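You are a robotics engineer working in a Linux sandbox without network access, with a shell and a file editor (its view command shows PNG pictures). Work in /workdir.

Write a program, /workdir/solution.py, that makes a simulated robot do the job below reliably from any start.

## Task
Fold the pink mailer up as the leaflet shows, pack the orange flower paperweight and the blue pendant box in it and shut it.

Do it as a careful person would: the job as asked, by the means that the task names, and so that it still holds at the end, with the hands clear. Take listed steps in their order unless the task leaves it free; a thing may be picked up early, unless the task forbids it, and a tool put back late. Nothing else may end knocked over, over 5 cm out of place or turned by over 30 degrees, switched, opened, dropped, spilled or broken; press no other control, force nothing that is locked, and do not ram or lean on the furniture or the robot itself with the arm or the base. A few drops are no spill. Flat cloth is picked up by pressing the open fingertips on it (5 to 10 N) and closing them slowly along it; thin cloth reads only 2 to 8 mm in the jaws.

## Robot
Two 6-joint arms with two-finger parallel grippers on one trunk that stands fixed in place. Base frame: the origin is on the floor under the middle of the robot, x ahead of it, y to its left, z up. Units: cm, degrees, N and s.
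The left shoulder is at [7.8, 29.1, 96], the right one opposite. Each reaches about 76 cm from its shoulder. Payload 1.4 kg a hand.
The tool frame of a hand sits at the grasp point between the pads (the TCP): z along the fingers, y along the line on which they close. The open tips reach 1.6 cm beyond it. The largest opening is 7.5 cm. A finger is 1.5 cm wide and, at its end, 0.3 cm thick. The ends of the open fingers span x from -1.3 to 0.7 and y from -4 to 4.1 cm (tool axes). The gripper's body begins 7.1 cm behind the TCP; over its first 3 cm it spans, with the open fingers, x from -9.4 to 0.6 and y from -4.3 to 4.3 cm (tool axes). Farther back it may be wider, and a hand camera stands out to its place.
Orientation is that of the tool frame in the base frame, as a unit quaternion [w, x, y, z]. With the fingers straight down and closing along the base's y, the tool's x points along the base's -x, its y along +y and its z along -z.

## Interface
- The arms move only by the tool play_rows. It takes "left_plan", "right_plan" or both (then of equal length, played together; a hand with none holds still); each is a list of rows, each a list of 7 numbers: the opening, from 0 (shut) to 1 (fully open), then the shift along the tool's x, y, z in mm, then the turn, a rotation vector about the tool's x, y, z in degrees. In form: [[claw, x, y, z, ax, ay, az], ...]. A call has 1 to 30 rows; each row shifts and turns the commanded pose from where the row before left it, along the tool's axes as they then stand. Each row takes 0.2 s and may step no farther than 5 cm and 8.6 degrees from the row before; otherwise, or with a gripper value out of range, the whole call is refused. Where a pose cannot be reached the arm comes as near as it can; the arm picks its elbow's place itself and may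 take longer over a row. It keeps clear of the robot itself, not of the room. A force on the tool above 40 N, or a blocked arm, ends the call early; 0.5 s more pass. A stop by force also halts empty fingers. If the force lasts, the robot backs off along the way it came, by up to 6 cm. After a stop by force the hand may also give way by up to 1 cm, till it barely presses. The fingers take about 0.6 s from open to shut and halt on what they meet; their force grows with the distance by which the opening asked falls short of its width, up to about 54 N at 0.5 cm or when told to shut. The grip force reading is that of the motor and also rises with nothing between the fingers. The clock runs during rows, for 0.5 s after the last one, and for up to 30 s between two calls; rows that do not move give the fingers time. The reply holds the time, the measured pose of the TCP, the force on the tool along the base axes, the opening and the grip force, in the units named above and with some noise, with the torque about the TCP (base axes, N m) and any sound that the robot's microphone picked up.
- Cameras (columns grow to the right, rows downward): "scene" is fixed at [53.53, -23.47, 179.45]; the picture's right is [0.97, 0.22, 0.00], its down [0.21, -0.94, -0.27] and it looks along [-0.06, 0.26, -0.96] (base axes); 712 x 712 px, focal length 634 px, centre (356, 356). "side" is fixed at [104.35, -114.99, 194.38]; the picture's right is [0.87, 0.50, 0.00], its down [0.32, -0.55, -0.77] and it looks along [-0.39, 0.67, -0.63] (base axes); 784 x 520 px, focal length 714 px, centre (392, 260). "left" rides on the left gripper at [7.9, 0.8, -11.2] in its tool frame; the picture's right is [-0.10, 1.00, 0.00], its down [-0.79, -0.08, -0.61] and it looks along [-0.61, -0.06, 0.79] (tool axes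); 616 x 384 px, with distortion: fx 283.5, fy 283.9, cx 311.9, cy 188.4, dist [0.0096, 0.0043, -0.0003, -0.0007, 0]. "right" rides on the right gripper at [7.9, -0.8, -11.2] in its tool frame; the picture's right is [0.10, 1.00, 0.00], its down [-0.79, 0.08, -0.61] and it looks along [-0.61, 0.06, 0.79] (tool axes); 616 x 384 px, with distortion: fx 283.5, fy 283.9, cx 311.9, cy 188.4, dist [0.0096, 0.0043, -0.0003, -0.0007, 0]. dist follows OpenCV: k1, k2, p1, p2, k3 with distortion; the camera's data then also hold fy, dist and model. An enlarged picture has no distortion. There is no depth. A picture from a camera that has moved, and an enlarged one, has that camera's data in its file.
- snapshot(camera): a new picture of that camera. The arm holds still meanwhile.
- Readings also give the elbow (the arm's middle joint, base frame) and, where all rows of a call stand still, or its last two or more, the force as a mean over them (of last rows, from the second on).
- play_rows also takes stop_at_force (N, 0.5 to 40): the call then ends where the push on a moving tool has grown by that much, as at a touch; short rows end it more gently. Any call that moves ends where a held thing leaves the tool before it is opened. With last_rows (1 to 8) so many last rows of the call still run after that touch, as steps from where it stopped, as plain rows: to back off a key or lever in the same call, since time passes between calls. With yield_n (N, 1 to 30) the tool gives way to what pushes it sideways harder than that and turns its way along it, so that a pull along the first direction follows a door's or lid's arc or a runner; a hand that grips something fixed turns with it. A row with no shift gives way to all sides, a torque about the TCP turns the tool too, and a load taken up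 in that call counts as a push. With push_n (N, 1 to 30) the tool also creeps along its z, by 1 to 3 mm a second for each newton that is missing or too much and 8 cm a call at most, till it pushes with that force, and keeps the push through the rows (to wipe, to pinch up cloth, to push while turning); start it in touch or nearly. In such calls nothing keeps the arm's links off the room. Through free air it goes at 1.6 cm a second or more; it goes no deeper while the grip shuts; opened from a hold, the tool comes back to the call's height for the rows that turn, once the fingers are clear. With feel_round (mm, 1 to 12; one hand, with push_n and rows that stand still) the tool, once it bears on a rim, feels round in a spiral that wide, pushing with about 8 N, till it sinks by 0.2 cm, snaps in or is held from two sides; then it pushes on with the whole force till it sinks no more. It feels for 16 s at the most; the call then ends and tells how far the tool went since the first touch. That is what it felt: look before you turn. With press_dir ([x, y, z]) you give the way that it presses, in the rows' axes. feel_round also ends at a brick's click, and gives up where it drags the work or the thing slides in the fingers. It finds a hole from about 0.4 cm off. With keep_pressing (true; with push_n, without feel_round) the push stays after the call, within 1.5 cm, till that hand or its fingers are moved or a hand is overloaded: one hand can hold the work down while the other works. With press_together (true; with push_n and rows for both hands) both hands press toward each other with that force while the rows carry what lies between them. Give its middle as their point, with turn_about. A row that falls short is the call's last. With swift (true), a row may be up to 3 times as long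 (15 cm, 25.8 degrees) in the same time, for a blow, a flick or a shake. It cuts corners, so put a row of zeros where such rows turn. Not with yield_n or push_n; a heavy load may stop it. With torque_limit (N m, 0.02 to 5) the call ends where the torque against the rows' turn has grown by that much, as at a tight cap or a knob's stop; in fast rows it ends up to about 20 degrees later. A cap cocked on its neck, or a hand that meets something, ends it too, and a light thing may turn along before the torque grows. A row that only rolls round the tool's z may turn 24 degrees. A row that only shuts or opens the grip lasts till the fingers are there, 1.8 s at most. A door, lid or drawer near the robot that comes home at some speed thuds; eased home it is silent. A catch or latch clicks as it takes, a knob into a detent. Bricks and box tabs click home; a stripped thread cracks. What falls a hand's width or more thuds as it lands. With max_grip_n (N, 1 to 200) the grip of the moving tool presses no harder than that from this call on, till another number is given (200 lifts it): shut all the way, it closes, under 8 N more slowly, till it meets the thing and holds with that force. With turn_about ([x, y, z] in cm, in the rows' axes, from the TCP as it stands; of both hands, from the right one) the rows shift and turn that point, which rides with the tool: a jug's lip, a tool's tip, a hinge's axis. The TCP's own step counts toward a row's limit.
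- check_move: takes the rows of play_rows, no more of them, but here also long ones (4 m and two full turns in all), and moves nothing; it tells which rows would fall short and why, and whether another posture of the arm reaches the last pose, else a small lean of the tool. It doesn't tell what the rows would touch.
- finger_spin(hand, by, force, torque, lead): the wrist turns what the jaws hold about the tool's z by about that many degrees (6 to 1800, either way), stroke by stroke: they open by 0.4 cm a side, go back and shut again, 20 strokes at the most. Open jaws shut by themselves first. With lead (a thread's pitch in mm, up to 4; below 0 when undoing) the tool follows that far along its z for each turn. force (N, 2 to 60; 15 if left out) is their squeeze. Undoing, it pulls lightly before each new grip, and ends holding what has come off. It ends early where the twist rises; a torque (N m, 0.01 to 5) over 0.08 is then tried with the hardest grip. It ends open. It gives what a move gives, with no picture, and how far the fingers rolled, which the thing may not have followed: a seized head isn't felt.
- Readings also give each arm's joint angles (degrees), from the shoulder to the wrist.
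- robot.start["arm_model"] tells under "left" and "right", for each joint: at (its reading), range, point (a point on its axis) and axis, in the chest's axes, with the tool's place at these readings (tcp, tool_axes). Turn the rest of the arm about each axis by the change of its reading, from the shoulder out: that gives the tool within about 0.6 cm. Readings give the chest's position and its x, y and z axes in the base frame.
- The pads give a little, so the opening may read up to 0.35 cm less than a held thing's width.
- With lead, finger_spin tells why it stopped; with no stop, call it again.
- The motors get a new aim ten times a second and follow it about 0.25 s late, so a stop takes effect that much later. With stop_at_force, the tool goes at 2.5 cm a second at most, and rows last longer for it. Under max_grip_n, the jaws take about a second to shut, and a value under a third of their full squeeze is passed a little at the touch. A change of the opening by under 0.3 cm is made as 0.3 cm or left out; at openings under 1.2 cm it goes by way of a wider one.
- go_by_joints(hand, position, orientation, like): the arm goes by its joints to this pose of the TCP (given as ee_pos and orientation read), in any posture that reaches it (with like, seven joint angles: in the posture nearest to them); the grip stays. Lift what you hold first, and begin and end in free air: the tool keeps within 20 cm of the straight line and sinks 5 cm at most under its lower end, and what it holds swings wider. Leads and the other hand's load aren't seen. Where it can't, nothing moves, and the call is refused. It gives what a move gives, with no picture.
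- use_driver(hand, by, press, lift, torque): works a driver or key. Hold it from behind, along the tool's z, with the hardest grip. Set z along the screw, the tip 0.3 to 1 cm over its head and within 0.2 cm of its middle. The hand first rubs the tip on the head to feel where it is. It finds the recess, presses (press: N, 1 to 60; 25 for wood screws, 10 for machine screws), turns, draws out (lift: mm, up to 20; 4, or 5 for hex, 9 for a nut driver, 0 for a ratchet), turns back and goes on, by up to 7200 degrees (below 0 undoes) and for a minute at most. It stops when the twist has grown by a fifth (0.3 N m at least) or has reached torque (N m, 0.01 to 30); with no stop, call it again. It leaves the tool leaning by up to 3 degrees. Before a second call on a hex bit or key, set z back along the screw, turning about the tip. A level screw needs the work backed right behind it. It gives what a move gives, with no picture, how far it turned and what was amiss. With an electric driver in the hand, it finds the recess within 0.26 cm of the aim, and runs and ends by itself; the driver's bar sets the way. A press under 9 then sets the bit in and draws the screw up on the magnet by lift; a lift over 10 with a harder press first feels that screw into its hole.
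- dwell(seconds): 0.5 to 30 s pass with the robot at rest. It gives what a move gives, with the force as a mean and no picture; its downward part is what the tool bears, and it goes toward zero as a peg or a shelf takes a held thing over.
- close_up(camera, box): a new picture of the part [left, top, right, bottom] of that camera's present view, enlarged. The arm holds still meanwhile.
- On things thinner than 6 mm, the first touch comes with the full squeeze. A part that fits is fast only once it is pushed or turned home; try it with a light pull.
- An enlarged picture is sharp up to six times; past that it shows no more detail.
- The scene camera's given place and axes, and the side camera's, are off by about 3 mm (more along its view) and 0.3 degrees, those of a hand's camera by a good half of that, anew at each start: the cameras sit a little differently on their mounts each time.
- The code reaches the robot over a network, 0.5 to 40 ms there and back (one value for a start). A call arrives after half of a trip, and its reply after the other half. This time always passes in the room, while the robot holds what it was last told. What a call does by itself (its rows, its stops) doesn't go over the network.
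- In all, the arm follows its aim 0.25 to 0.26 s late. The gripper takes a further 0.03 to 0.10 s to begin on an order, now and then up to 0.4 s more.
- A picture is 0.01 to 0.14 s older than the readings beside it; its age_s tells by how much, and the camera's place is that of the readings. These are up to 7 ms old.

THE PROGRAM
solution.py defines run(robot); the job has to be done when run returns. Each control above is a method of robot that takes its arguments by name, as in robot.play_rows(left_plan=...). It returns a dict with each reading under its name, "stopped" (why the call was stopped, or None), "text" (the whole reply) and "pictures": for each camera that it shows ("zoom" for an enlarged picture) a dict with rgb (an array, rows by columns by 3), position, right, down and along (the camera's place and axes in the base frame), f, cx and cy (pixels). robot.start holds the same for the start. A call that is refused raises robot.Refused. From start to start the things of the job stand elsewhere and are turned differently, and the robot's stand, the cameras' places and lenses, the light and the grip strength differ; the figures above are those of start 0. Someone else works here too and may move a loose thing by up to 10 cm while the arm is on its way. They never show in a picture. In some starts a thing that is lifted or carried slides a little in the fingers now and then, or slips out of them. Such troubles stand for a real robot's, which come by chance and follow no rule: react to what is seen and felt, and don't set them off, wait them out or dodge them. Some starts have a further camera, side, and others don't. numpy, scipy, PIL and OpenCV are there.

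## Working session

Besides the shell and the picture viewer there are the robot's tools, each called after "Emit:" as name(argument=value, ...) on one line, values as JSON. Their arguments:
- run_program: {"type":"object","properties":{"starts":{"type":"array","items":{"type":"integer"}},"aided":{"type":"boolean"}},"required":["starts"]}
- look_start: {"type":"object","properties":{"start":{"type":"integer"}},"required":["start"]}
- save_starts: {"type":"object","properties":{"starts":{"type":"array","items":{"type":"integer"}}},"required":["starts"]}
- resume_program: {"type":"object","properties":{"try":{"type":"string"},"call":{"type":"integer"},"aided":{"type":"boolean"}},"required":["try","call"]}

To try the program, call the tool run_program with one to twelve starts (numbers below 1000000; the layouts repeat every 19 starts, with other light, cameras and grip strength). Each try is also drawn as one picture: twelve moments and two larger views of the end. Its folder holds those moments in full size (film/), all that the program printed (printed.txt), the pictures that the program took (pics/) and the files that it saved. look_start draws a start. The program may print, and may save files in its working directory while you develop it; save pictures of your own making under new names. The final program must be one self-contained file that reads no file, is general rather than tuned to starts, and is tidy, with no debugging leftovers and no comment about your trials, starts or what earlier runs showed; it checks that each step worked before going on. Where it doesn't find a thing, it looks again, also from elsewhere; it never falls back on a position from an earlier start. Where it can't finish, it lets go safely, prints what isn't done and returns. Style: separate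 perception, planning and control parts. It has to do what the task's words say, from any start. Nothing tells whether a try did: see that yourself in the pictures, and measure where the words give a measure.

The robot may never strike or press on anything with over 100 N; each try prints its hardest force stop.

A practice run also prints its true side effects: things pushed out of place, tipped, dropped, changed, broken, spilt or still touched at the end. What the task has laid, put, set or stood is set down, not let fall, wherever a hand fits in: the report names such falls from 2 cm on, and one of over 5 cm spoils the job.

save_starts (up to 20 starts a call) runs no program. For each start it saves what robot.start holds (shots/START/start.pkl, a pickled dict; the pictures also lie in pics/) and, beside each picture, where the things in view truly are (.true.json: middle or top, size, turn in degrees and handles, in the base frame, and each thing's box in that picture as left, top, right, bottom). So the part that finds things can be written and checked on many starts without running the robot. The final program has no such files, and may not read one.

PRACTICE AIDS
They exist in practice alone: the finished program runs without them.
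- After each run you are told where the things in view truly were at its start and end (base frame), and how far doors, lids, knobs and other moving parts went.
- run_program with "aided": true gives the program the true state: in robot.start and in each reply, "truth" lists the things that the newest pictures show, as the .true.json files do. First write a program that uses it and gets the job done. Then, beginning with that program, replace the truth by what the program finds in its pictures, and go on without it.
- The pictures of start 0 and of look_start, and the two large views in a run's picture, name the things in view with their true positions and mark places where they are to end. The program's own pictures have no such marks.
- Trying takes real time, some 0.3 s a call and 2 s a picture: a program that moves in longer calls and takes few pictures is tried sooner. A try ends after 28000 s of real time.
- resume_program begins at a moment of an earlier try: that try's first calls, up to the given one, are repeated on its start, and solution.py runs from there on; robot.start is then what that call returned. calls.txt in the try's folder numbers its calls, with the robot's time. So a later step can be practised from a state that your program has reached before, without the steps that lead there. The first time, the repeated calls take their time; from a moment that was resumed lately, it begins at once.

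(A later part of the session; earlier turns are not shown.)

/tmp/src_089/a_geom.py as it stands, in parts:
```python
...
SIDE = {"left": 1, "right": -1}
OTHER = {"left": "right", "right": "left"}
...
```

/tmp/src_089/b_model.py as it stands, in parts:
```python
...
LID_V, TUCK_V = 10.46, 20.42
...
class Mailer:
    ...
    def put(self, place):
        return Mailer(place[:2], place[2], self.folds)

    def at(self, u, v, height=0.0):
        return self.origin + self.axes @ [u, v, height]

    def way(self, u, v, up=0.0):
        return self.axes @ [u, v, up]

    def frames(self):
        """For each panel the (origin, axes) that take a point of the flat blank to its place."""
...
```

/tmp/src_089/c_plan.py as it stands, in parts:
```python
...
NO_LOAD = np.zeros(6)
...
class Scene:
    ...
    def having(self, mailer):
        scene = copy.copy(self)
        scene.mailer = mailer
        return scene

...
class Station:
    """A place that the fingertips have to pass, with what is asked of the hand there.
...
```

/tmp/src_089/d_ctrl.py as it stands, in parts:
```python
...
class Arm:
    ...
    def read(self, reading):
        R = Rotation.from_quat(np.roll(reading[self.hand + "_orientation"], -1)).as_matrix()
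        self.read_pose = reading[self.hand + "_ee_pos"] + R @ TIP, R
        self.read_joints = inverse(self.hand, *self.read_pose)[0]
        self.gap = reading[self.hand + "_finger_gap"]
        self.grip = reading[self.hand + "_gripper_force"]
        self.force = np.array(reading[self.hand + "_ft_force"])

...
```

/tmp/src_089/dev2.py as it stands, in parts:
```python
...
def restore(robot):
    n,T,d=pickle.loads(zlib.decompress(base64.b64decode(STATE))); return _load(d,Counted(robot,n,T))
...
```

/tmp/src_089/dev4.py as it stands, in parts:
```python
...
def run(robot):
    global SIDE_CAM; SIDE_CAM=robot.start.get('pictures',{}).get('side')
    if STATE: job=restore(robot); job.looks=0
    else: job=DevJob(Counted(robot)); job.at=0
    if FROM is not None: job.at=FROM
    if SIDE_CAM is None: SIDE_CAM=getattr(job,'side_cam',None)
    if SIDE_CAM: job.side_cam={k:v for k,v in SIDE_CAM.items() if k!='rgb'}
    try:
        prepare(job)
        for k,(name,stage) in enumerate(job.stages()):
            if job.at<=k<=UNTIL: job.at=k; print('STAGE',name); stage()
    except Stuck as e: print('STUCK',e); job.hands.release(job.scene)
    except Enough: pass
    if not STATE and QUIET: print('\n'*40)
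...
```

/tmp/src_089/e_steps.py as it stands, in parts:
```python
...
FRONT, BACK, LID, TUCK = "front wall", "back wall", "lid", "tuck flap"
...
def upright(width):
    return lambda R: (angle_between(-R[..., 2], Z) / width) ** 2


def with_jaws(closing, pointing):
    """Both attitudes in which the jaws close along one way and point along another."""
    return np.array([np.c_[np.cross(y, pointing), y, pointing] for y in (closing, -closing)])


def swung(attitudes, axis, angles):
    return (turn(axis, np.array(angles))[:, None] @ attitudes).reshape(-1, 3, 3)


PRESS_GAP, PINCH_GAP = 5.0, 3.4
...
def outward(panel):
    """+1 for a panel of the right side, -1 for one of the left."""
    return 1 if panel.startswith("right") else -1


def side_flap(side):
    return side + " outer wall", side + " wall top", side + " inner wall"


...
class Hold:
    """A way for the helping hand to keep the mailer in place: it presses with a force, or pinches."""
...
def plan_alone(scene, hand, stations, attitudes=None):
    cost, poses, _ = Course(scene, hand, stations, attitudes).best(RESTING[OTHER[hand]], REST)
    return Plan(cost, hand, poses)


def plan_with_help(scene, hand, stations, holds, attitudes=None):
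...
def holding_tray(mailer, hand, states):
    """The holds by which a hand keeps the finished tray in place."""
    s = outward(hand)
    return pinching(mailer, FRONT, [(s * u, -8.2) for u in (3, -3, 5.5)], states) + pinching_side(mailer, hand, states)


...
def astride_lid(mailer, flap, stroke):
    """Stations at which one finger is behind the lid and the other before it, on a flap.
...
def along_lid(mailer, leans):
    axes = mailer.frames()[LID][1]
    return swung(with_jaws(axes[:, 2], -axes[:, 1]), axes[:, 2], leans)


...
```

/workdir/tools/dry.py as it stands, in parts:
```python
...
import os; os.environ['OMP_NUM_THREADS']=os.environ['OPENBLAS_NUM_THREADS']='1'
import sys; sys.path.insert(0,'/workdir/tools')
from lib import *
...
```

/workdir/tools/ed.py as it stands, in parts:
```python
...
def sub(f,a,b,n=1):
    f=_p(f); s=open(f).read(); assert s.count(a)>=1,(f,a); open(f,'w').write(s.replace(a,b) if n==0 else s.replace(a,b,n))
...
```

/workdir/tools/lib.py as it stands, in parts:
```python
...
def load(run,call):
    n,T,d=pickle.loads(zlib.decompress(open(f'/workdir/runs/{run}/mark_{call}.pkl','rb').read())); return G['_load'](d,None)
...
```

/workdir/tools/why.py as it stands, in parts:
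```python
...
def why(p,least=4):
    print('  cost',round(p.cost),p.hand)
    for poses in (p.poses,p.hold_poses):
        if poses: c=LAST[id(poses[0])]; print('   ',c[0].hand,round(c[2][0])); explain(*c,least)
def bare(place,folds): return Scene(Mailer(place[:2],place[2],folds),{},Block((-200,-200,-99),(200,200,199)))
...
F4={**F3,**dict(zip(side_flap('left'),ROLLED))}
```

```bash
cd /workdir && python3 tools/log.py 089_start46 718 762 | grep -v "afresh\|trim\|wait" | sed 's/the held thing left the tool; the commanded pose is now the measured one/LEFT/' | cut -c1-170; python3 tools/log.py 089_start44 856 876 | grep -v "afresh\|trim\|wait" | sed 's/the held thing left the tool; the commanded pose is now the measured one/LEFT/' | cut -c1-170; cat src/c_plan.py | sed -n 1,200p
```

```text
719 approach>travel
723 shut_lid |L 0.0,-1.1,11.4 lag -0.0,0.1,-0.1 ld 0,0,0 f -0,-0,-3 g 7.49/1
724 shut_lid |L 0.1,-2.4,9.6 lag -0.1,-1.4,-0.6 ld 0,0,-2 f -4,-7,-4 g 7.18/2
725 shut_lid |L 0.4,-1.2,10.1 lag -0.4,-1.6,-1.1 ld 0,0,-2 f 0,1,-0 g 5.44/3 stopped in row 3 (left hand): LEFT
726 shut_lid |L 0.5,-0.8,9.8 lag -0.5,-1.6,-1.2 ld 0,0,-2 f 1,1,1 g 4.27/3 stopped in row 3 (left hand): LEFT
727 shut_lid |L 0.4,-1.7,8.6 lag -0.4,-0.1,-0.1 ld 0,0,-2 f 1,-1,0 g 3.29/2 stopped in row 5 (left hand): LEFT
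728 shut_lid |L 0.4,-2.3,7.4 lag -0.4,-0.1,-0.6 ld 0,0,-3 f -3,-2,-3 g 3.31/2
729 shut_lid |L 0.3,-1.5,7.8 lag -0.3,-1.8,-1.2 ld 0,0,-3 f 5,4,-6 g 4.55/3
730 shut_lid |L 0.4,-0.0,7.6 lag -0.4,-3.5,-1.9 ld 0,0,-5 f 2,2,-9 g 4.55/4
731 shut_lid |L 0.4,0.4,6.9 lag -0.4,-3.9,-1.2 ld 0,0,-10 f -1,-3,-13 g 4.59/5
732 shut_lid |L 0.2,0.5,6.0 lag -0.2,-4.1,-0.4 ld 0,0,-18 f -0,-3,-18 g 4.57/4
734 shut_lid |L -0.3,-2.8,8.9 lag 0.3,-0.8,0.8 ld 0,0,0 f 1,1,4 g 4.54/2
736 rest>travel heard: thud
743 approach>travel
747 shut_lid |L -0.2,-1.9,10.8 lag 0.2,0.2,0.1 ld 0,0,0 f 1,-1,-3 g 7.51/0
748 shut_lid |L -0.2,-3.5,8.9 lag 0.2,-0.1,0.2 ld 0,0,-2 f 1,-2,-5 g 7.51/0
749 shut_lid |L -0.0,-2.8,8.9 lag 0.0,0.1,0.2 ld 0,0,-2 f 3,5,-2 g 5.51/1
750 shut_lid |L 0.0,-2.7,8.6 lag -0.0,0.5,0.1 ld 0,0,-2 f -2,-2,-2 g 4.34/1
751 shut_lid |L -0.2,-1.6,9.1 lag 0.2,-0.1,-0.5 ld 0,0,-2 f -1,-0,-1 g 3.35/2 stopped in row 2 (left hand): LEFT
752 shut_lid |L -0.3,-2.1,7.0 lag 0.3,-0.1,-0.0 ld 0,0,-3 f -1,0,-4 g 3.38/3
753 shut_lid |L -0.2,-2.7,6.8 lag 0.2,-0.5,-0.1 ld 0,0,-3 f 4,2,-3 g 4.52/0
754 shut_lid |L -0.1,-3.0,5.7 lag 0.1,-0.5,0.0 ld 0,0,-5 f 3,3,-4 g 4.82/0
755 shut_lid |L -0.0,-3.0,5.6 lag 0.0,-0.5,0.2 ld 0,0,-10 f 2,1,-9 g 4.82/1
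756 shut_lid |L 0.1,-2.9,5.5 lag -0.1,-0.5,0.3 ld 0,0,-18 f -3,-0,-20 g 4.81/0
758 shut_lid |L 0.6,-2.7,9.8 lag -0.6,-0.8,-0.0 ld 0,0,0 f -1,1,2 g 4.81/0
760 rest>travel
857 approach>travel
860 shut_lid |L -0.1,-4.0,9.3 lag 0.1,0.2,-0.2 ld 0,0,0 f -1,-0,-4 g 7.47/0
861 shut_lid |L -0.1,-4.1,9.2 lag 0.1,0.2,-0.3 ld 0,0,-2 f 0,1,-7 g 7.51/2
862 shut_lid |L 0.0,0.1,10.5 lag -0.0,-3.1,-1.6 ld 0,0,-2 f 3,5,-6 g 5.62/11
863 shut_lid |L -0.0,-1.1,9.3 lag 0.0,-1.4,-0.8 ld 0,0,-2 f -0,-0,-0 g 4.44/2 stopped in row 2 (left hand): LEFT
864 shut_lid |L 0.0,-1.4,9.0 lag -0.0,-0.7,-0.6 ld 0,0,-2 f -3,-6,-5 g 4.22/51
865 shut_lid |L 0.1,-1.0,8.8 lag -0.1,-1.6,-2.1 ld 0,0,-3 f 0,-3,-11 g 4.18/49
866 shut_lid |L 0.3,-2.9,6.2 lag -0.3,-0.6,0.3 ld 0,0,-3 f 1,6,-1 g 4.51/1
867 shut_lid |L 0.3,-2.6,5.5 lag -0.3,-1.1,-0.1 ld 0,0,-5 f 2,6,-3 g 4.77/1
868 shut_lid |L 0.5,-2.3,5.3 lag -0.5,-1.3,0.2 ld 0,0,-10 f -0,-0,-9 g 4.81/0
869 shut_lid |L 0.8,-1.5,4.9 lag -0.8,-2.2,0.6 ld 0,0,-18 f -0,-4,-16 g 4.81/0
871 shut_lid |L -0.1,-3.1,9.4 lag 0.1,-0.5,0.1 ld 0,0,0 f 2,1,3 g 4.81/0
873 rest>travel


# ============================================================================ planning

REST = np.array([-9, -12, 102, 78, 72, -66.0])  # an arm that is out of the way, with its camera on the work
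NO_LOAD = np.zeros(6)
FLEX = 0.06  # cm by which a hand sinks, unread, for each newton with which its fingertips press down
EASY, FAIR, RISKY = 35, 60, 120  # costs of plans; from 46 on, some margin is used up


class Stuck(Exception):
    """A step can't be planned or didn't work."""


class Moved(Stuck):
    """A thing isn't where it was seen."""


def hand_attitudes():
    leans = [np.eye(3)]
    for tilt in range(8, 73, 8):
        count = 4 * max(2, round(tilt / 8 + 0.6))
        leans += [turn(np.array([cos(a), sin(a), 0]), tilt) for a in np.arange(count) * 360 / count]
    return np.array([lean @ turn(Z, roll) @ FINGERS_DOWN for lean in leans for roll in range(0, 360, 30)])


ATTITUDES = hand_attitudes()


def tip_reach(R, way, gap=0.0):
    """How far the fingertips' ends stand out from their middle along a way."""
    along = np.abs(way @ R)
    return 0.55 * along[..., 0] + (0.22 + gap / 2) * along[..., 1]


class Scene:
    """What the arms have to keep clear of."""

    def __init__(self, mailer, things, table=None):
        self.mailer, self.things, self.table = mailer, things, table
        self.misreadings = {hand: Misreading(hand) for hand in SIDE}

    def having(self, mailer):
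        scene = copy.copy(self)
        scene.mailer = mailer
        return scene

    def without(self, name):
        scene = copy.copy(self)
        scene.things = {other: block for other, block in self.things.items() if other != name}
        return scene

    def distance(self, points):
        """How far points are from the table, the mailer and the things."""
        things = [block.distance(points) for block in self.things.values()]
        return np.min([points[..., 2] - TABLE, *self.mailer.distances(points).values(), *things], 0)

    def room_for(self, places):
        """How far the mailer, at places (x, y, yaw), would be from the things, and its base from the table's edge."""
        mailer, places = self.mailer, np.asarray(places, float)
        origins, axes = np.insert(places[..., None, :2], 2, TABLE, -1), transpose(turn(Z, places[..., 2]))
        rim = origins + (rim_points(mailer, slice(None, None, 7))[0] - mailer.origin) @ mailer.axes @ axes
        base = origins + PANELS["base"][3] @ axes
        outside = [block for block in self.things.values() if np.linalg.norm(block.centre - mailer.origin) > WALL_U]
        return np.min([-self.table.distance(base).max(-1)] + [block.distance(rim).min(-1) for block in (BEAM, *outside)], 0)

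    def clearance(self, balls, mailer=None, touching=(), other=None):
        """Spare room of arm postures, in cm beyond what is needed."""
        room, near_tip = trunk_clearance(balls)[..., None], np.minimum(0.12 * FROM_TIP, 1)
        for name, block in self.things.items():
            gaps = block.distance(balls) - RADII - near_tip
            room = np.minimum(room, np.where(FROM_TIP < 8, 9, gaps) if name in touching else gaps)
        gaps = balls[..., 2] - TABLE
        for name, distance in (mailer or self.mailer).distances(balls).items():
            gaps = np.minimum(gaps, np.where(FROM_TIP < 7, 9, distance) if name in touching else distance)
        gaps = (gaps - RADII) / np.maximum(near_tip, 0.3) - 0.6
        room = np.minimum(room, np.where(FROM_TIP < (2 if touching else 0), 9, gaps)).min(-1)
        return room if other is None else np.minimum(room, arm_clearance(balls, other))


def trunk_clearance(balls):
    shoulders = np.where(np.arange(len(RADII)) < len(UPPER_BALLS) + len(FORE_BALLS), np.inf, LEFT_SHOULDER.distance(np.abs(balls)))
    return (np.min([BEAM.distance(balls), MAST.distance(balls), shoulders], 0) - RADII)[..., 2:].min(-1) - 2


def arm_clearance(balls, other):
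    """Spare room between postures of one arm and one or more of the other."""
    other = other.reshape(-1, 3)
    other = np.c_[other, np.resize(RADII, len(other))]
    other = np.float32(other[np.unique(np.round(other / 0.6), axis=0, return_index=True)[1]])
    near, far = np.float32(balls - other[0, :3]), other[:, :3] - other[0, :3]
    squares = (near**2).sum(-1)[..., None] + (far**2).sum(-1) - 2 * near @ far.T
    return ((np.sqrt(np.abs(squares)) - other[:, 3]).min(-1) - RADII).min(-1) - 1.3


def tightness(room):
    return np.where(room < 0, 40 - 20 * room, 0) + 1.5 * np.maximum(2 - room, 0) ** 2


class Station:
    """A place that the fingertips have to pass, with what is asked of the hand there.

    place and liking are functions of the hand's attitudes; liking is a cost, about 1 for a fair one.
    load is the push that is planned there, strain the hardest that it may come to.
    """

    def __init__(self, place, liking, gap=0.0, mailer=None, touching=(), load=NO_LOAD, steady=1.0, turned=np.eye(3), attitudes=None):
        self.place = place if callable(place) else lambda R: np.broadcast_to(place, R.shape[:-1])
        self.liking, self.gap, self.mailer, self.touching, self.steady = liking, gap, mailer, touching, steady
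        self.load, self.turned, self.attitudes = np.r_[load, 0, 0, 0][:6], turned, attitudes
        self.strain = self.load

    def straining(self, more):
        station = copy.copy(self)
        station.strain = self.strain + np.r_[more, 0, 0, 0][:6]
        return station


class Course:
    """The attitudes in which one hand can pass a row of stations.

    A soft arm pushes by being sent beyond where it is, so that posture needs room as well as the true one.
    """

    def __init__(self, scene, hand, stations, attitudes=None, keep=360):
        self.hand, self.stations, self.options = hand, stations, []
        usual = scene.mailer.axes @ ATTITUDES if attitudes is None else attitudes
        for station in stations:
            attitudes = usual if station.attitudes is None else station.attitudes
            R = station.turned @ attitudes
            tips = station.place(R)
            q, spare = inverse(hand, tips, R)
            cost = station.liking(R) + tightness((spare - 7) / 5)
            best = np.argsort(cost)[:keep]
            best = best[cost[best] <= max(35, cost.min())]
            sent = scene.misreadings[hand].reading(tips[best], R[best])
            sent += give(hand, sent, station.strain)
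            balls = arm_balls(hand, np.stack([q[best], sent], 1), station.gap)
            flexed = balls[:, 0] + FLEX * min(station.strain[2], 0) * (FROM_TIP > 8)[:, None] * Z
            room = np.minimum(scene.clearance(flexed, station.mailer, station.touching), trunk_clearance(balls[:, 1]) + 0.5)
            cost = cost[best] + tightness(np.minimum(room, (to_limits(sent) - 3) / 2))
            self.options.append((cost, q[best], tips[best], attitudes[best], balls if station.strain.any() else balls[:, :1]))

    def best(self, other=None, start=None):
        """(cost, poses, spheres) of the best way through, past the other arm's spheres; its worst station counts most."""
        total, trail, before, costs = None, [], None, []
        for station, (cost, q, _, R, balls) in zip(self.stations, self.options):
            if other is not None:
                cost = cost + tightness(arm_clearance(balls, other).min(-1))
            costs.append(cost)
            if total is None:
                total = cost if start is None else cost + np.abs(q - start).max(1) / 120
            else:
                swing = np.degrees(np.arccos(np.clip((np.einsum("aij,bij->ab", R, before[1]) - 1) / 2, -1, 1)))
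                jump = np.abs(q[:, None] - before[0]).max(-1)
                step = total + station.steady * (swing / 25 + (swing / 22) ** 2) + 50 * (jump > 70)
                trail.append(step.argmin(1))
                total = cost + step.min(1)
            before = q, R
        picks = [total.argmin()]
        for back in trail[::-1]:
            picks.insert(0, back[picks[0]])
        chosen = [[part[k] for part in option] for option, k in zip(self.options, picks)]
        poses = [Pose(c[2], s.turned @ c[3], s.gap, s.load) for c, s in zip(chosen, self.stations)]
        return max(cost[k] for cost, k in zip(costs, picks)) + 0.2 * total.min(), poses, np.array([c[4][[0, -1]] for c in chosen])


class Pose:
    """An aim for one hand: fingertips, attitude, opening and the push (N, N cm) to exert."""

    def __init__(self, tip, R, gap, load=NO_LOAD):
        self.tip, self.R, self.gap, self.load = np.array(tip, float), R, gap, np.r_[load, 0, 0, 0][:6]

    def but(self, shift=0.0, gap=None, load=None):
        return Pose(self.tip + shift, self.R, self.gap if gap is None else gap, self.load if load is None else load)

    def toward(self, other, share):
        R = self.R @ rot_exp(share * rot_log(self.R.T @ other.R))
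        return Pose(self.tip + share * (other.tip - self.tip), R, other.gap, self.load + share * (other.load - self.load))


def finely(poses, step):
    path = poses[:1]
    for a, b in zip(poses, poses[1:]):
        count = int(max(np.linalg.norm(b.tip - a.tip), np.linalg.norm(rot_log(a.R.T @ b.R)) / 25) / step) + 1
        path += [a.toward(b, (k + 1) / count) for k in range(count)]
    return path


def plan_transit(scene, hand, start, goal, gap, other, cargo=None):
    """Joint angles that lead an arm, with any points that it carries, from one posture to another through free air."""

    def room(q):
        spare = scene.clearance(arm_balls(hand, q, gap), other=other)
        if cargo is None:
            return spare
        tips, R = forward(hand, q)
        return np.minimum(spare, scene.distance(tips[:, None] + cargo @ transpose(R)).min(-1) - 0.6)

    nodes = [start, goal, REST]
```

```bash
cd /workdir && cat tools/why.py; ./py 500 <<'EOF'
from lib import *
job=load('089_start39',776); sc=job.scene
src=open('/workdir/src/e_steps.py').read()
def plan_sq(scene,tipped,hand):
    mailer = scene.mailer
    lid, rest = mailer.folds[LID], max(0.6 * tipped, mailer.folds[LID])
    along = -mailer.frames()[LID][1][:, 1]
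    stroke = [(0, TUCK_V + above, lid, fold, ahead, behind, force * along) for above, fold, ahead, behind, force in (
        (5, mailer.folds[TUCK], 2.3, 3.2, 0), (1.8, 62, 2.4, 3.1, 2), (0.1, 92, 2.9, 2.6, 5), (-1.5, 118, 2.9, 2, 5),
        (-2.6, 130, 2.9, 0.6, 5), (-3.0, 134, 3.2, 0.3, 3), (-3.0, 134, 3.2, 0.2, 2))]
    stroke += [(0, TUCK_V - 3.0, angle, 134, 3.2, 0.2, -3 * Z) for angle in np.linspace(lid, tipped, 5)[1:]]
    stroke += [(0, TUCK_V + above, rest, fold, ahead, behind, NO_LOAD) for above, fold, ahead, behind in (
        (-3.0, 134, 3.2, 0.2), (-3.0, 90, 5.4, 1.1), (2, 84, 5.4, 1.1))]
    st=astride_lid(mailer, TUCK, stroke)
    out=[]
    for hold in holding_tray(mailer,OTHER[hand],[st[k].mailer for k in (12,8,10)]):
        p=plan_with_help(scene,hand,st,[hold],along_lid(mailer, range(-35, 36, 5))); out.append(round(p.cost))
    return round(plan_alone(scene,hand,st,along_lid(mailer, range(-35, 36, 5))).cost),out
for place in ((44,12,-80),(44,0,-90),(40,12,-80)):
  for tipped in (1,40,52,62):
    print(place,tipped,[plan_sq(sc.having(sc.mailer.put(place)),tipped,h) for h in SIDE],flush=True)
EOF
```

```text
"""explains plan costs: from why import *"""
from dry import *
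NAMES=['upper']*4+['fore']*7+['wrist']*4+['palm']*11+['stalk']*3+['cam']+['fing%d'%i for i in range(15)]*2
_best=Course.best; LAST={}
def best(self,other=None,start=None):
    r=_best(self,other,start); LAST[id(r[1][0])]=(self,other,r); return r
Course.best=best
_init=Course.__init__
def init(self,scene,*a,**k): _init(self,scene,*a,**k); self.scene=scene
Course.__init__=init
def explain(course,other,r,least=4):
    sc,hand=course.scene,course.hand
    for k,(s,p,b) in enumerate(zip(course.stations,r[1],r[2])):
        q,spare=inverse(hand,p.tip,p.R); sent=sc.misreadings[hand].reading(p.tip,p.R); sent=sent+give(hand,sent,s.strain); near=np.minimum(.12*FROM_TIP,1)
        R={'reach/j%d'%(1+np.minimum(q-JOINT_RANGE[:,0],JOINT_RANGE[:,1]-q).argmin()):(spare-7)/5,'sentj%d'%(1+np.minimum(sent-JOINT_RANGE[:,0],JOINT_RANGE[:,1]-sent).argmin()):(to_limits(sent)-3)/2,'trunk':trunk_clearance(b[0]),'senttrunk':trunk_clearance(b[1])+.5}
        for n,blk in sc.things.items():
            g=blk.distance(b[0])-RADII-near; g=np.where(FROM_TIP<8,9,g) if n in s.touching else g; R[n+':'+NAMES[g.argmin()]]=g.min()
        for n,d in {'table':b[0][:,2]-TABLE,**(s.mailer or sc.mailer).distances(b[0])}.items():
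            d=np.where(FROM_TIP<7,9,d) if n in s.touching else d; g=np.where(FROM_TIP<(2 if s.touching else 0),9,(d-RADII)/np.maximum(near,.3)-.6); R[n+':'+NAMES[g.argmin()]]=g.min()
        if other is not None: R['arms']=arm_clearance(b,other).min()
        like=float(s.liking(p.R[None])[0]); worst=sorted(R.items(),key=lambda x:x[1])[:2]
        if like+sum(tightness(v) for _,v in worst)>least: print(f'    {hand[0]}{k} like {like:.0f}',*[f'{n}={v:.1f}' for n,v in worst if v<1.5])
def why(p,least=4):
    print('  cost',round(p.cost),p.hand)
    for poses in (p.poses,p.hold_poses):
        if poses: c=LAST[id(poses[0])]; print('   ',c[0].hand,round(c[2][0])); explain(*c,least)
def bare(place,folds): return Scene(Mailer(place[:2],place[2],folds),{},Block((-200,-200,-99),(200,200,199)))
F0={FRONT:90,'left front ear':-30,'right front ear':-30,'left back ear':15}
F1={**F0,BACK:42,'left back ear':27,'left inner wall':20,'right inner wall':20}
EARS={f'{s} {e} ear':90 for s in SIDE for e in('front','back')}
F2={**F1,**EARS}
F3={**F2,BACK:90,**dict(zip(side_flap('right'),ROLLED))}
F4={**F3,**dict(zip(side_flap('left'),ROLLED))}
(44, 12, -80) 1 [(2, [124, 302, 179, 130, 14]), (876, [1176, 1176, 1176, 1176, 1176])]
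(44, 12, -80) 40 [(2, [171, 302, 204, 302, 302]), (1410, [1710, 1710, 1710, 1710, 1710])]
(44, 12, -80) 52 [(2, [172, 302, 204, 302, 302]), (1410, [1710, 1710, 1710, 1710, 1710])]
(44, 12, -80) 62 [(3, [193, 303, 205, 303, 303]), (1410, [1710, 1710, 1710, 1710, 1710])]
(44, 0, -90) 1 [(888, [1188, 1188, 1188, 1188, 1188]), (830, [1130, 1130, 1130, 1130, 1130])]
(44, 0, -90) 40 [(888, [1188, 1188, 1188, 1188, 1188]), (830, [1130, 1130, 1130, 1130, 1130])]
(44, 0, -90) 52 [(888, [1188, 1188, 1188, 1188, 1188]), (830, [1130, 1130, 1130, 1130, 1130])]
(44, 0, -90) 62 [(888, [1188, 1188, 1188, 1188, 1188]), (831, [1130, 1130, 1130, 1130, 1130])]
(40, 12, -80) 1 [(1, [170, 301, 203, 158, 14]), (1231, [1531, 1531, 1531, 1531, 1531])]
(40, 12, -80) 40 [(1, [171, 301, 204, 301, 301]), (1181, [1480, 1480, 1480, 1480, 1480])]
(40, 12, -80) 52 [(1, [173, 301, 204, 301, 301]), (1181, [1481, 1481, 1481, 1481, 1481])]
(40, 12, -80) 62 [(3, [212, 303, 206, 303, 303]), (1181, [1481, 1481, 1481, 1481, 1481])]
```

```bash
cd /workdir && ./py 500 <<'EOF'
from why import *
F5={**F4,'left lid wing':90,'right lid wing':90,TUCK:47}
def side_holds(mailer, side, states, spots):
    across, touching, holds = mailer.way(1, 0), (*side_flap(side), side + " front ear", side + " back ear"), []
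    attitudes = swung(with_jaws(across, -Z), across, range(-30, 61, 5))
    for v in spots:
        point = mailer.at(outward(side) * 8.45, v, 3.2)
        stations = [Station(point + 4.5 * Z, upright(40), PINCH_GAP + 0.5, mailer),
                    Station(point, whichever, PINCH_GAP + 0.5, mailer, touching, steady=30)]
        stations += [Station(point, whichever, 1, state, touching, steady=30) for state in states]
        holds.append(Hold(stations, attitudes, press=8, pinch=15, thickness=1))
    return holds
def plan_sq(scene,tipped,hand,u,v):
    mailer = scene.mailer
    lid = mailer.folds[LID]
    along = -mailer.frames()[LID][1][:, 1]
    stroke = [(u, TUCK_V + above, lid, fold, ahead, behind, force * along) for above, fold, ahead, behind, force in (
        (5, mailer.folds[TUCK], 2.3, 3.2, 0), (1.8, 62, 2.4, 3.1, 2), (0.1, 92, 2.9, 2.6, 5), (-1.5, 118, 2.9, 2, 5),
        (-2.6, 130, 2.9, 0.6, 5), (-3.0, 134, 3.2, 0.3, 3), (-3.0, 134, 3.2, 0.2, 2))]
    stroke += [(u, TUCK_V - 3.0, angle, 134, 3.2, 0.2, -3 * Z) for angle in np.linspace(lid, tipped, 3)[1:]]
    st=astride_lid(mailer, TUCK, stroke)
    return plan_with_help(scene,hand,st,side_holds(mailer,OTHER[hand],[st[-1].mailer],[v]),along_lid(mailer, range(-35, 36, 5)))
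for place in ((44,12,-80),(40,12,-80),(44,0,-90)):
  for tipped in (15,30):
    print(place,tipped,[[round(plan_sq(bare(place,F5),tipped,'left',u,v).cost) for v in (-3,-1.5,0,1)] for u in (0,-3)],flush=True)
why(plan_sq(bare((44,12,-80),F5),30,'left',-3,-1.5))
why(plan_sq(bare((44,12,-80),F5),15,'left',0,-1.5))
EOF
```

```text
(44, 12, -80) 15 [[189, 153, 134, 255], [179, 119, 84, 98]]
(44, 12, -80) 30 [[210, 301, 301, 301], [180, 150, 113, 132]]
(40, 12, -80) 15 [[196, 154, 142, 272], [190, 162, 84, 101]]
(40, 12, -80) 30 [[300, 300, 300, 300], [182, 119, 116, 135]]
(44, 0, -90) 15 [[244, 218, 196, 271], [126, 89, 77, 98]]
(44, 0, -90) 30 [[345, 365, 365, 365], [130, 115, 117, 136]]
  cost 150 left
    left 3
    right 147
    r1 like 0 front wall:fing5=-0.9 arms=0.2
    r2 like 0 front wall:fing5=-1.5 right lid wing:fing10=-0.1
    r3 like 0 front wall:fing5=-1.5 right lid wing:fing10=-0.1
  cost 153 left
    left 1
    right 152
    r0 like 2 arms=0.2
    r1 like 0 front wall:fing5=-1.5 arms=0.3
    r2 like 0 front wall:fing5=-1.5 arms=0.3
    r3 like 0 front wall:fing5=-1.5 arms=0.3
```

```bash
cd /workdir && cat > b4.sh <<'EOF'
#!/bin/bash
# b4.sh 'python lines' [run call]...   dev build of the whole job
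cd /workdir
lines="$1"; shift
( cat src/{a_geom,b_model,b_sight,b_things,b_eyes,c_plan,e_steps,e_move,e_order,d_ctrl,f_skills,g_job}.py
if [ "$lines" != final ]; then cat src/dev2.py src/dev4.py; echo "$lines"; echo "STATE=None; STATES=[]"
while [ -n "$1" ]; do echo "STATES.append('$(base64 -w0 runs/$1/mark_$2.pkl)')"; grep "MARK $2 " runs/$1/printed.txt >&2; shift; shift; done; fi ) > solution.py
python3 -c "import ast;ast.parse(open('solution.py').read())"; python3 -m pyflakes solution.py 2>/dev/null | head
EOF
cat tools/off2.py; python3 - <<'EOF'
import sys; sys.path.insert(0,'/workdir/tools')
from ed import *
sub('dev4',"""    if STATE: job=restore(robot); job.looks=0""","""    global STATE
    if STATES:
        now={t['name'].replace('pink mailer ',''):t for t in robot.start.get('truth',[])}
        def far(S):
            T=pickle.loads(zlib.decompress(base64.b64decode(S)))[1]
            return sum(np.abs(np.subtract(t.get('centre',0),T[k].get('centre',0))).sum()+abs(t.get('now',0)-T[k].get('now',0)) for k,t in now.items() if k in T)
        STATE=min(STATES,key=far)
    if STATE: job=restore(robot); job.looks=0""")
EOF
./b4.sh "TRACE=('shut_lid','squeeze_flap'); LOOKS=1" 089_start41 652 089_start39 776 && timeout 300 python3 tools/off2.py 9 2>&1 | tail -5
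```

```text
"""offline: solution.py with a kinematic robot that shows the start pictures (catches typos only)"""
import pickle,sys,numpy as np,time,os,types
os.chdir('/tmp'); mod=types.ModuleType('sol'); sys.modules['sol']=mod; G=mod.__dict__
exec(compile(open('/workdir/solution.py').read(),'solution.py','exec'),G)
from scipy.spatial.transform import Rotation as Ro
class Fake:
    Refused=RuntimeError
    def __init__(s,n): s.start=pickle.load(open(f'/workdir/shots/{n}/start.pkl','rb')); s.r=dict(s.start)
    def play_rows(s,**kw):
        for h in('left','right'):
            if h+'_plan' in kw:
                assert 0<len(kw[h+'_plan'])<=30
                p=np.array(s.r[h+'_ee_pos'],float); R=Ro.from_quat(np.roll(s.r[h+'_orientation'],-1))
                for row in kw[h+'_plan']:
                    assert np.linalg.norm(row[1:4])<=50 and np.linalg.norm(row[4:])<=8.6
                    p=p+R.apply(row[1:4])/10; R=R*Ro.from_rotvec(row[4:],degrees=True)
                s.r.update({h+'_ee_pos':p,h+'_orientation':np.roll(R.as_quat(),1),h+'_finger_gap':max(row[0]*7.5,.3)})
        return s.r
    def go_by_joints(s,hand,position,orientation): s.r.update({hand+'_ee_pos':np.array(position),hand+'_orientation':np.array(orientation)}); return s.r
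    def dwell(s,seconds): return s.r
    def snapshot(s,camera): return s.start
    def close_up(s,camera,box): return {'pictures':{'zoom':s.start['pictures'][camera]}}
if __name__=='__main__':
    t=time.time(); G['run'](Fake(sys.argv[1] if sys.argv[1:] else 9)); print('cpu',round(time.time()-t,1))
Trying to shut the lid: the mailer isn't where it was
LOOK [  57.34   20.34 -175.31] FW=96 BW=111 L=64 TF=28 RFE=100 RBE=89 RWT=80 RIW=104 RLW=20 LFE=92 LBE=91 LOW=89 LWT=73 LIW=120 LLW=92 cpu 25.8
TRUE [ 42.8  14.2 -89. ] FW=91 BW=91 L=28 TF=83 RFE=90 RBE=89 ROW=90 RWT=82 RIW=97 RLW=88 LFE=89 LBE=89 LOW=90 LWT=87 LIW=92 LLW=88 | err [ 14.54   6.14 -86.31] FW=5 BW=19 L=36 TF=-54 RFE=10 ROW=-90 RIW=7 RLW=-68 LWT=-14 LIW=28 LLW=4
MARK 661  stage 8 t 0.0 real 26
cpu 26.2MARK 652  stage 8 t 0 real 2653
MARK 776  stage 8 t 0 real 2971
```

Emit:
resume_program(try="089_start41", call=652, aided=true)

```text
start 41: the program ran to its end; ended at 1319 s after 36 calls; force stops 0; side effects: none; picture: runs/090_start41/film.png
truly, at the start (base frame, cm): pink mailer middle [41.2, 17.9, 74.1], turned -63.0 degrees; orange flower paperweight middle [43.4, -19.4, 76.2], turned -81.0 degrees; pink mailer inside top [41.6, 18.1, 74.3], turned -63.0 degrees; blue pendant box middle [53.8, -17.8, 76.1], turned -76.0 degrees; pink mailer front wall middle [34.3, 14.3, 74.1], turned to 0.0 degrees (shut 90.0, open 0.0); pink mailer left front ear middle [29.5, 23.9, 74.1], turned to -0.0 degrees (shut 90.0, open 0.0); pink mailer left outer wall middle [35.9, 28.1, 74.1], turned to -0.0 degrees (shut 90.0, open 0.0); pink mailer right front ear middle [39.3, 4.8, 74.1], turned to -0.0 degrees (shut 90.0, open 0.0); pink mailer left wall top middle [34.6, 30.8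, 74.1], turned to -0.0 degrees (shut 90.0, open 0.0); pink mailer back wall middle [48.2, 21.5, 74.1], turned to -0.0 degrees (shut 90.0, open 0.0); pink mailer right outer wall middle [46.5, 7.7, 74.1], turned to -0.0 degrees (shut 90.0, open 0.0); pink mailer left back ear middle [43.1, 30.9, 74.1], turned to 0.0 degrees (shut 90.0, open 0.0); pink mailer left inner wall middle [33.2, 33.3, 74.1], turned to -0.0 degrees (shut 90.0, open 0.0); pink mailer right wall top middle [47.8, 5.0, 74.1], turned to -0.0 degrees (shut 90.0, open 0.0); pink mailer right back ear middle [52.9, 11.9, 74.1], turned to 0.0 degrees (shut 90.0, open 0.0); pink mailer right inner wall middle [49.2, 2.4, 74.1], turned to -0.0 degrees (shut 90.0, open 0.0)
truly, at the end (base frame, cm): pink mailer middle [42.5, 14.0, 74.1], turned -89.0 degrees; orange flower paperweight middle [42.6, 10.1, 75.4], turned -11.0 degrees; pink mailer inside top [42.9, 14.0, 74.3], turned -89.0 degrees; blue pendant box middle [42.7, 16.4, 75.3], turned -88.0 degrees; pink mailer left wall top middle [42.4, 22.5, 79.5], turned to 87.3 degrees (shut 90.0, open 0.0); pink mailer left front ear middle [39.4, 22.5, 76.7], turned to 89.4 degrees (shut 90.0, open 0.0); pink mailer left lid wing middle [42.5, 21.8, 77.3], turned to 88.8 degrees (shut 90.0, open 0.0); pink mailer left outer wall middle [42.4, 22.9, 76.8], turned to 89.5 degrees (shut 90.0, open 0.0); pink mailer left inner wall middle [42.4, 22.2, 76.9], turned to 91.9 degrees (shut 90.0, open 0.0); pink mailer left back ear middle [45.3, 22.6, 76.6], turned to 89.4 degrees (shut 90.0, open 0.0); pink mailer lid middle [42.6, 14.0, 79.2], turned to 91.3 degrees (shut 90.0, open 0.0); pink mailer front wall middle [37.3, 13.9, 76.8], turned to 89.1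 degrees (shut 90.0, open 0.0); pink mailer tuck flap middle [37.6, 13.9, 76.7], turned to 88.2 degrees (shut 90.0, open 0.0); pink mailer back wall middle [47.6, 14.1, 76.8], turned to 91.3 degrees (shut 90.0, open 0.0); purple gift board middle [49.3, -18.5, 74.5], turned -81.0 degrees; pink mailer right wall top middle [42.6, 5.5, 79.5], turned to 82.1 degrees (shut 90.0, open 0.0)
truly, parts that move: pink mailer front wall turns from 90 (shut) to 0 (open) degrees: 0 at the start, 0 to 159.2 on the way, 89.1 at the end; pink mailer left front ear turns from 90 (shut) to 0 (open) degrees: -0 at the start, -73 to 147.2 on the way, 89.4 at the end; pink mailer left outer wall turns from 90 (shut) to 0 (open) degrees: -0 at the start, -0.2 to 90.6 on the way, 89.5 at the end; pink mailer right front ear turns from 90 (shut) to 0 (open) degrees: -0 at the start, -73 to 172 on the way, 89.5 at the end; pink mailer left wall top turns from 90 (shut) to 0 (open) degrees: -0 at the start, -0.5 to 91.5 on the way, 87.3 at the end; pink mailer back wall turns from 90 (shut) to 0 (open) degrees: -0 at the start, -0 to 91.4 on the way, 91.3 at the end; pink mailer right outer wall turns from 90 (shut) to 0 (open) degrees: -0 at the start, -0.1 to 90.9 on the way, 89.5 at the end; pink mailer left back ear turns from 90 (shut) to 0 (open) degrees: 0 at the start, 0 to 150.9 on the way, 89.4 at the end
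STAGE tuck the lid in
STEP shut the lid call 652
  plan left 0
   in_place [ 0.   -0.01  0.  ] 0.55 137
TEXT 667 ['stopped in row 2 (left hand): the held thing left the tool; the commanded pose is now the measured one']
LOOK [ 42.45  13.8  -89.27] FW=90 BW=92 L=91 TF=108 RFE=100 RBE=89 ROW=90 RWT=53 RIW=100 RLW=64 LFE=92 LBE=91 LOW=91 LWT=73 LIW=103 LLW=75 cpu 6.2
TRUE [ 42.5  14.  -89. ] FW=89 BW=91 L=91 TF=88 RFE=90 RBE=89 ROW=90 RWT=82 RIW=97 RLW=89 LFE=89 LBE=89 LOW=90 LWT=87 LIW=92 LLW=89 | err [-0.05 -0.2  -0.27] TF=20 RFE=11 RWT=-29 RIW=3 RLW=-25 LWT=-14 LIW=11 LLW=-14
MARK 688  stage 8 t 0 real 1966
```

Emit:
resume_program(try="089_start39", call=776, aided=true)

```text
start 39: the program ran to its end; ended at 1581 s after 22 calls; force stops 0; side effects: none; picture: runs/091_start39/film.png
truly, at the start (base frame, cm): pink mailer middle [38.4, 5.9, 74.1], turned -64.0 degrees; orange flower paperweight middle [62.3, -12.0, 76.2], turned -70.0 degrees; pink mailer inside top [38.8, 6.1, 74.3], turned -64.0 degrees; blue pendant box middle [72.1, -8.4, 76.1], turned -65.0 degrees; pink mailer left outer wall middle [33.4, 16.3, 74.1], turned to -0.0 degrees (shut 90.0, open 0.0); pink mailer left front ear middle [26.8, 12.2, 74.1], turned to -0.0 degrees (shut 90.0, open 0.0); pink mailer left wall top middle [32.1, 18.9, 74.1], turned to -0.0 degrees (shut 90.0, open 0.0); pink mailer left inner wall middle [30.8, 21.6, 74.1], turned to -0.0 degrees (shut 90.0, open 0.0); pink mailer left back ear middle [40.6, 18.9, 74.1], turned to 0.0 degrees (shut 90.0, open 0.0); pink mailer front wall middle [31.4, 2.5, 74.1], turned to 0.0 degrees (shut 90.0, open 0.0); pink mailer right front ear middle [36.2, -7.1, 74.1], turned to -0.0 degrees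 (shut 90.0, open 0.0); pink mailer right inner wall middle [46.0, -9.7, 74.1], turned to -0.0 degrees (shut 90.0, open 0.0); pink mailer back wall middle [45.5, 9.3, 74.1], turned to -0.0 degrees (shut 90.0, open 0.0); pink mailer right wall top middle [44.8, -7.1, 74.1], turned to -0.0 degrees (shut 90.0, open 0.0); pink mailer right outer wall middle [43.5, -4.4, 74.1], turned to -0.0 degrees (shut 90.0, open 0.0); pink mailer left lid wing middle [48.2, 21.4, 74.1], turned to 0.0 degrees (shut 90.0, open 0.0)
truly, at the end (base frame, cm): pink mailer middle [42.2, 12.5, 74.1], turned -87.0 degrees; orange flower paperweight middle [42.8, 8.9, 75.4], turned -57.0 degrees; pink mailer inside top [42.6, 12.5, 74.3], turned -87.0 degrees; blue pendant box middle [42.2, 15.3, 75.3], turned -86.0 degrees; pink mailer left lid wing middle [44.3, 20.3, 84.2], turned to 91.2 degrees (shut 90.0, open 0.0); pink mailer tuck flap middle [43.7, 12.6, 89.7], turned to 74.3 degrees (shut 90.0, open 0.0); pink mailer left wall top middle [41.7, 21.0, 79.5], turned to 81.0 degrees (shut 90.0, open 0.0); pink mailer left front ear middle [38.8, 20.8, 76.6], turned to 89.4 degrees (shut 90.0, open 0.0); pink mailer left outer wall middle [41.7, 21.3, 76.8], turned to 89.5 degrees (shut 90.0, open 0.0); pink mailer left inner wall middle [41.7, 20.6, 77.0], turned to 98.1 degrees (shut 90.0, open 0.0); pink mailer lid middle [46.6, 12.7, 84.4], turned to 7.0 degrees (shut 90.0, open 0.0); pink mailer left back ear middle [44.6, 21.1, 76.6], turned to 89.4 degrees (shut 90.0, open 0.0); pink mailer front wall middle [37.1, 12.2, 76.8], turned to 90.5 degrees (shut 90.0, open 0.0); pink mailer right lid wing middle [45.2, 5.0, 84.2], turned to 92.8 degrees (shut 90.0, open 0.0); pink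 mailer back wall middle [47.3, 12.8, 76.8], turned to 90.5 degrees (shut 90.0, open 0.0); pink mailer right wall top middle [42.7, 4.0, 79.5], turned to 81.4 degrees (shut 90.0, open 0.0)
truly, parts that move: pink mailer left outer wall turns from 90 (shut) to 0 (open) degrees: -0 at the start, -0.1 to 90.6 on the way, 89.5 at the end; pink mailer left front ear turns from 90 (shut) to 0 (open) degrees: -0 at the start, -76.6 to 154.7 on the way, 89.4 at the end; pink mailer left wall top turns from 90 (shut) to 0 (open) degrees: -0 at the start, -0 to 93.7 on the way, 81 at the end; pink mailer left inner wall turns from 90 (shut) to 0 (open) degrees: -0 at the start, -0 to 107.4 on the way, 98.1 at the end; pink mailer left back ear turns from 90 (shut) to 0 (open) degrees: 0 at the start, 0 to 150.8 on the way, 89.4 at the end; pink mailer front wall turns from 90 (shut) to 0 (open) degrees: 0 at the start, 0 to 160.3 on the way, 90.5 at the end; pink mailer right front ear turns from 90 (shut) to 0 (open) degrees: -0 at the start, -76.6 to 147.1 on the way, 89.4 at the end; pink mailer right inner wall turns from 90 (shut) to 0 (open) degrees: -0 at the start, -0.1 to 109.3 on the way, 97.7 at the end
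STAGE tuck the lid in
STEP fold in the tuck flap call 776
  plan left 4
   in_place [ 0.    0.02 -0.04] 0.93 240
TEXT 785 ['stopped in row 15 (left hand): the held thing left the tool; the commanded pose is now the measured one']
LOOK [ 41.54  12.58 -86.68] FW=91 BW=91 L=6 TF=76 RFE=104 RBE=92 ROW=91 RWT=52 RIW=102 RLW=94 LFE=82 LBE=88 LOW=90 LWT=86 LIW=104 LLW=91 cpu 12.7
TRUE [ 42.2  12.5 -87. ] FW=90 BW=90 L=7 TF=74 RFE=89 RBE=89 ROW=90 RWT=81 RIW=98 RLW=93 LFE=89 LBE=89 LOW=90 LWT=81 LIW=98 LLW=91 | err [-0.66  0.08  0.32] RFE=15 RBE=3 RWT=-29 RIW=4 LFE=-7 LWT=5 LIW=6
MARK 798  stage 8 t 0 real 2102
```

```bash
cd /workdir && f(){ python3 tools/log.py $1 $2 $3 | grep -v "afresh\|travel" | sed 's/stopped in row/S/;s/the held thing left the tool; the commanded pose is now the measured one/LEFT/' | cut -c1-230; }; f 090_start41 652 690; f 091_start39 776 800
```

```text
655 shut_lid>trim |L 0.3,-1.9,16.0 lag -0.3,0.2,-0.0 ld 0,0,0 f 2,7,2 g 7.47/0 || -0.2,0.0,0 t0 FW=91 BW=91 L=28 TF=83 RFE=90 RBE=89 ROW=90 RWT=82 RIW=97 RLW=88 LFE=89 LBE=89 LOW=90 LWT=87 LIW=92 LLW=88
657 shut_lid>trim |L -0.2,-1.6,16.0 lag 0.2,-0.1,-0.0 ld 0,0,0 f -3,-3,0 g 7.47/0 || -0.2,0.0,0 t0 
659 shut_lid |L -0.2,-1.7,11.1 lag 0.2,-0.0,-0.1 ld 0,0,0 f -0,-1,-2 g 7.47/0 || -0.2,0.0,0 t0 
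661 shut_lid |L -0.1,-3.3,9.0 lag 0.1,-0.6,-0.1 ld 0,0,-2 f -1,-7,-2 g 7.51/0 || -0.2,0.0,0 t0 L=51
663 shut_lid |L -0.2,-3.1,9.2 lag 0.2,0.2,-0.2 ld 0,0,-2 f 4,7,-2 g 5.51/0 || -0.2,-0.9,0 t0 TF=90
665 shut_lid |L -0.1,-2.9,8.9 lag 0.1,0.5,-0.3 ld 0,0,-2 f -2,-5,-5 g 4.40/2 || -0.2,-1.2,0 t0 TF=109
667 shut_lid |L -0.1,-2.7,8.7 lag 0.1,0.6,-0.3 ld 0,0,-2 f -0,-1,-2 g 3.22/6 || -0.2,-1.3,0 t0 L=54 TF=134 S 2 (left hand): LEFT
669 shut_lid |L -0.2,-3.3,7.1 lag 0.2,0.7,-0.4 ld 0,0,-3 f -2,-1,-5 g 3.18/5 || -0.2,-1.2,0 t0 L=67 TF=132
671 shut_lid |L 0.0,-3.0,6.7 lag -0.0,-0.4,-0.1 ld 0,0,-3 f 3,5,-4 g 4.48/0 || -0.0,-0.3,0 t0 L=75 TF=102
673 shut_lid |L 0.0,-3.3,5.4 lag -0.0,-0.3,0.1 ld 0,0,-5 f 3,5,-5 g 4.77/0 || -0.0,-0.3,0 t0 L=91 TF=88
675 shut_lid |L 0.0,-3.3,5.4 lag -0.0,-0.4,0.2 ld 0,0,-10 f -2,-0,-13 g 4.77/0 || -0.0,-0.3,0 t0 
677 shut_lid |L 0.1,-3.3,5.2 lag -0.1,-0.3,0.3 ld 0,0,-18 f -1,1,-19 g 4.77/0 || -0.0,-0.3,0 t0 
679 shut_lid>wait || -0.0,-0.3,0 t0 
681 shut_lid |L 0.0,-3.1,9.5 lag -0.0,-0.5,0.0 ld 0,0,0 f -1,-0,2 g 4.77/0 || -0.0,-0.3,0 t0 
779 squeeze_flap>trim |L 0.3,6.2,20.6 lag -0.3,-0.1,-0.2 ld 0,0,0 f 1,6,2 g 5.49/0 || 0.1,0.7,1 t0 FW=90 BW=90 TF=45 RFE=89 RBE=89 ROW=90 RWT=81 RIW=98 RLW=93 LFE=89 LBE=89 LOW=90 LWT=81 LIW=98 LLW=91
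781 squeeze_flap>trim |L 0.1,6.1,20.3 lag -0.1,-0.0,0.1 ld 0,0,0 f -4,-8,-2 g 5.49/0 || 0.1,0.7,1 t0 
783 squeeze_flap>work |L -0.4,2.4,12.3 lag 0.4,1.5,0.1 ld -0,-0,-3 f -2,-7,-4 g 3.48/1 || 0.1,0.6,1 t0 L=10 TF=129
785 squeeze_flap>work |L -0.5,0.2,11.0 lag 0.5,-1.9,-3.6 ld 0,0,-3 f 1,-1,-1 g 3.21/4 || -0.0,-0.3,-0 t0 BW=92 L=22 TF=142 S 15 (left hand): LEFT
787 squeeze_flap>wait || -0.0,-0.3,-0 t0 
789 squeeze_flap>work |L 0.2,-3.9,13.8 lag -0.2,0.0,-0.1 ld 0,0,0 f -3,-4,2 g 6.51/0 || 0.1,-2.5,-1 t0 L=11 TF=83
```

```bash
cd /workdir
python3 tools/brief.py 089_start45 | sed 's/the held thing left the tool; the commanded pose is now the measured one/LEFT/g' | cut -c1-210 | head -36
```

```text
=> 48.6,22.3,-105 #57
pull the blank from under the leaflet @57 [r5] => 45.8,20.4,-105 #73
lift front wall @73 mv [ 40 18 -78] (drag6.2) => 41.5,18.6,-84  ERR [-0.08, 0.2, -0.14] LOW+20 #84
(drag7.3) => 40.7,18.0,-80  ERR [-0.06, 0.14, -0.18] LOW+20 #94
[l6] => 40.9,18.0,-80 FW=19 ERR [-0.13, 0.13, 0.33] LOW+32 #110
front wall @110 mv [ 40 18 -78] mv [ 40 18 -78] [r107] => 40.9,18.0,-80 FW=87 RFE=-12 LFE=-12 ERR [-0.11, 0.14, 0.46] LOW+32 #142
raise the edge of a back ear @142 [l26] => 40.8,18.3,-79 LBE=16 ERR [-0.09, 0.13, -0.22] LOW+32 #158
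back wall @158 [l25] => 40.8,18.1,-81 LBE=28 BW=39 ERR [-0.07, 0.13, 0.34] LOW+31 #191
lift right inner wall @191 [l1] => 41.0,19.2,-82 RIW=20 ERR [-0.06, 0.13, 0.28] LOW+31 #207
left front ear @207 [l9] => 40.9,19.1,-82 LFE=90 ERR [-0.0, 0.22, 0.15] LOW+31 #239
right front ear @239 [r5] => 40.8,19.1,-82 RFE=86 ERR [-0.03, 0.19, -0.32] LOW+31 #273
right back ear @273 [r16] => 40.8,19.1,-82 BW=34 RBE=90 ERR [-0.03, 0.22, -0.38] LOW+31 #303
left back ear @303 [l7] => 40.8,19.1,-83 LBE=88 ERR [-0.05, 0.19, 0.44] LOW+31 #332
roll in the right side @332 mv [ 43 23 -82] (shift0.1) => 42.8,22.6,-82  ERR [-0.09, 0.13, -0.21] LOW+30 LIW+52 #346
[r29] <399 ['heard: click']> => 42.3,21.1,-79 FW=88 BW=90 RFE=89 RIW=99 ROW=90 RWT=80 ERR [-0.11, 0.2, -0.09] RWT-33 LOW+29 LIW+52 #410
roll in the left side @410 [l27] => 42.2,21.1,-79 FW=91 LFE=72 ERR [-0.04, 0.23, -0.07] RWT-35 LWT+73 LIW+101 #486
roll in the left side @486 [l10] => 42.3,20.9,-79 BW=87 LFE=90 LBE=85 LLW=8 ERR [-0.04, 0.24, 0.35] RWT-37 LFE-16 LWT+72 LIW+100 #542
roll in the left side @542 mv [ 43 14 -82] (shift0.1) => 42.5,13.5,-82  ERR [-0.06, 0.22, -0.28] RWT-36 LWT+71 LIW+100 #556
[l15] => 42.0,14.2,-82 LFE=72 LBE=78 ERR [-0.07, 0.16, 0.56] RFE+15 RWT-34 LFE+20 LWT+68 LIW+103 #608
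roll in the left side @608 [l15] => 41.6,15.0,-81 LBE=88 ERR [-0.01, 0.15, 0.38] RFE+11 RWT-34 LFE+20 LWT+67 LIW+103 #659
roll in the left side @659 mv [ 45 11 -82] (shift0.1) => 44.7,10.6,-83  ERR [-0.08, 0.23, 0.48] RWT-33 LWT+68 LIW+104 #672
[l15] => 44.1,11.4,-82 LBE=75 ERR [-0.1, 0.18, 0.16] RWT-33 LWT+70 LIW+102 #725
roll in the left side @725 [l14] <732 ['stopped in row 14 (left hand): the force on the tool passed its limit at 40 N (the readings are from aft> !!an arm was stopped by what it met => 44.1,11.4,-82  ERR [-0.08
 !!STUCK failed to roll in the left side
```

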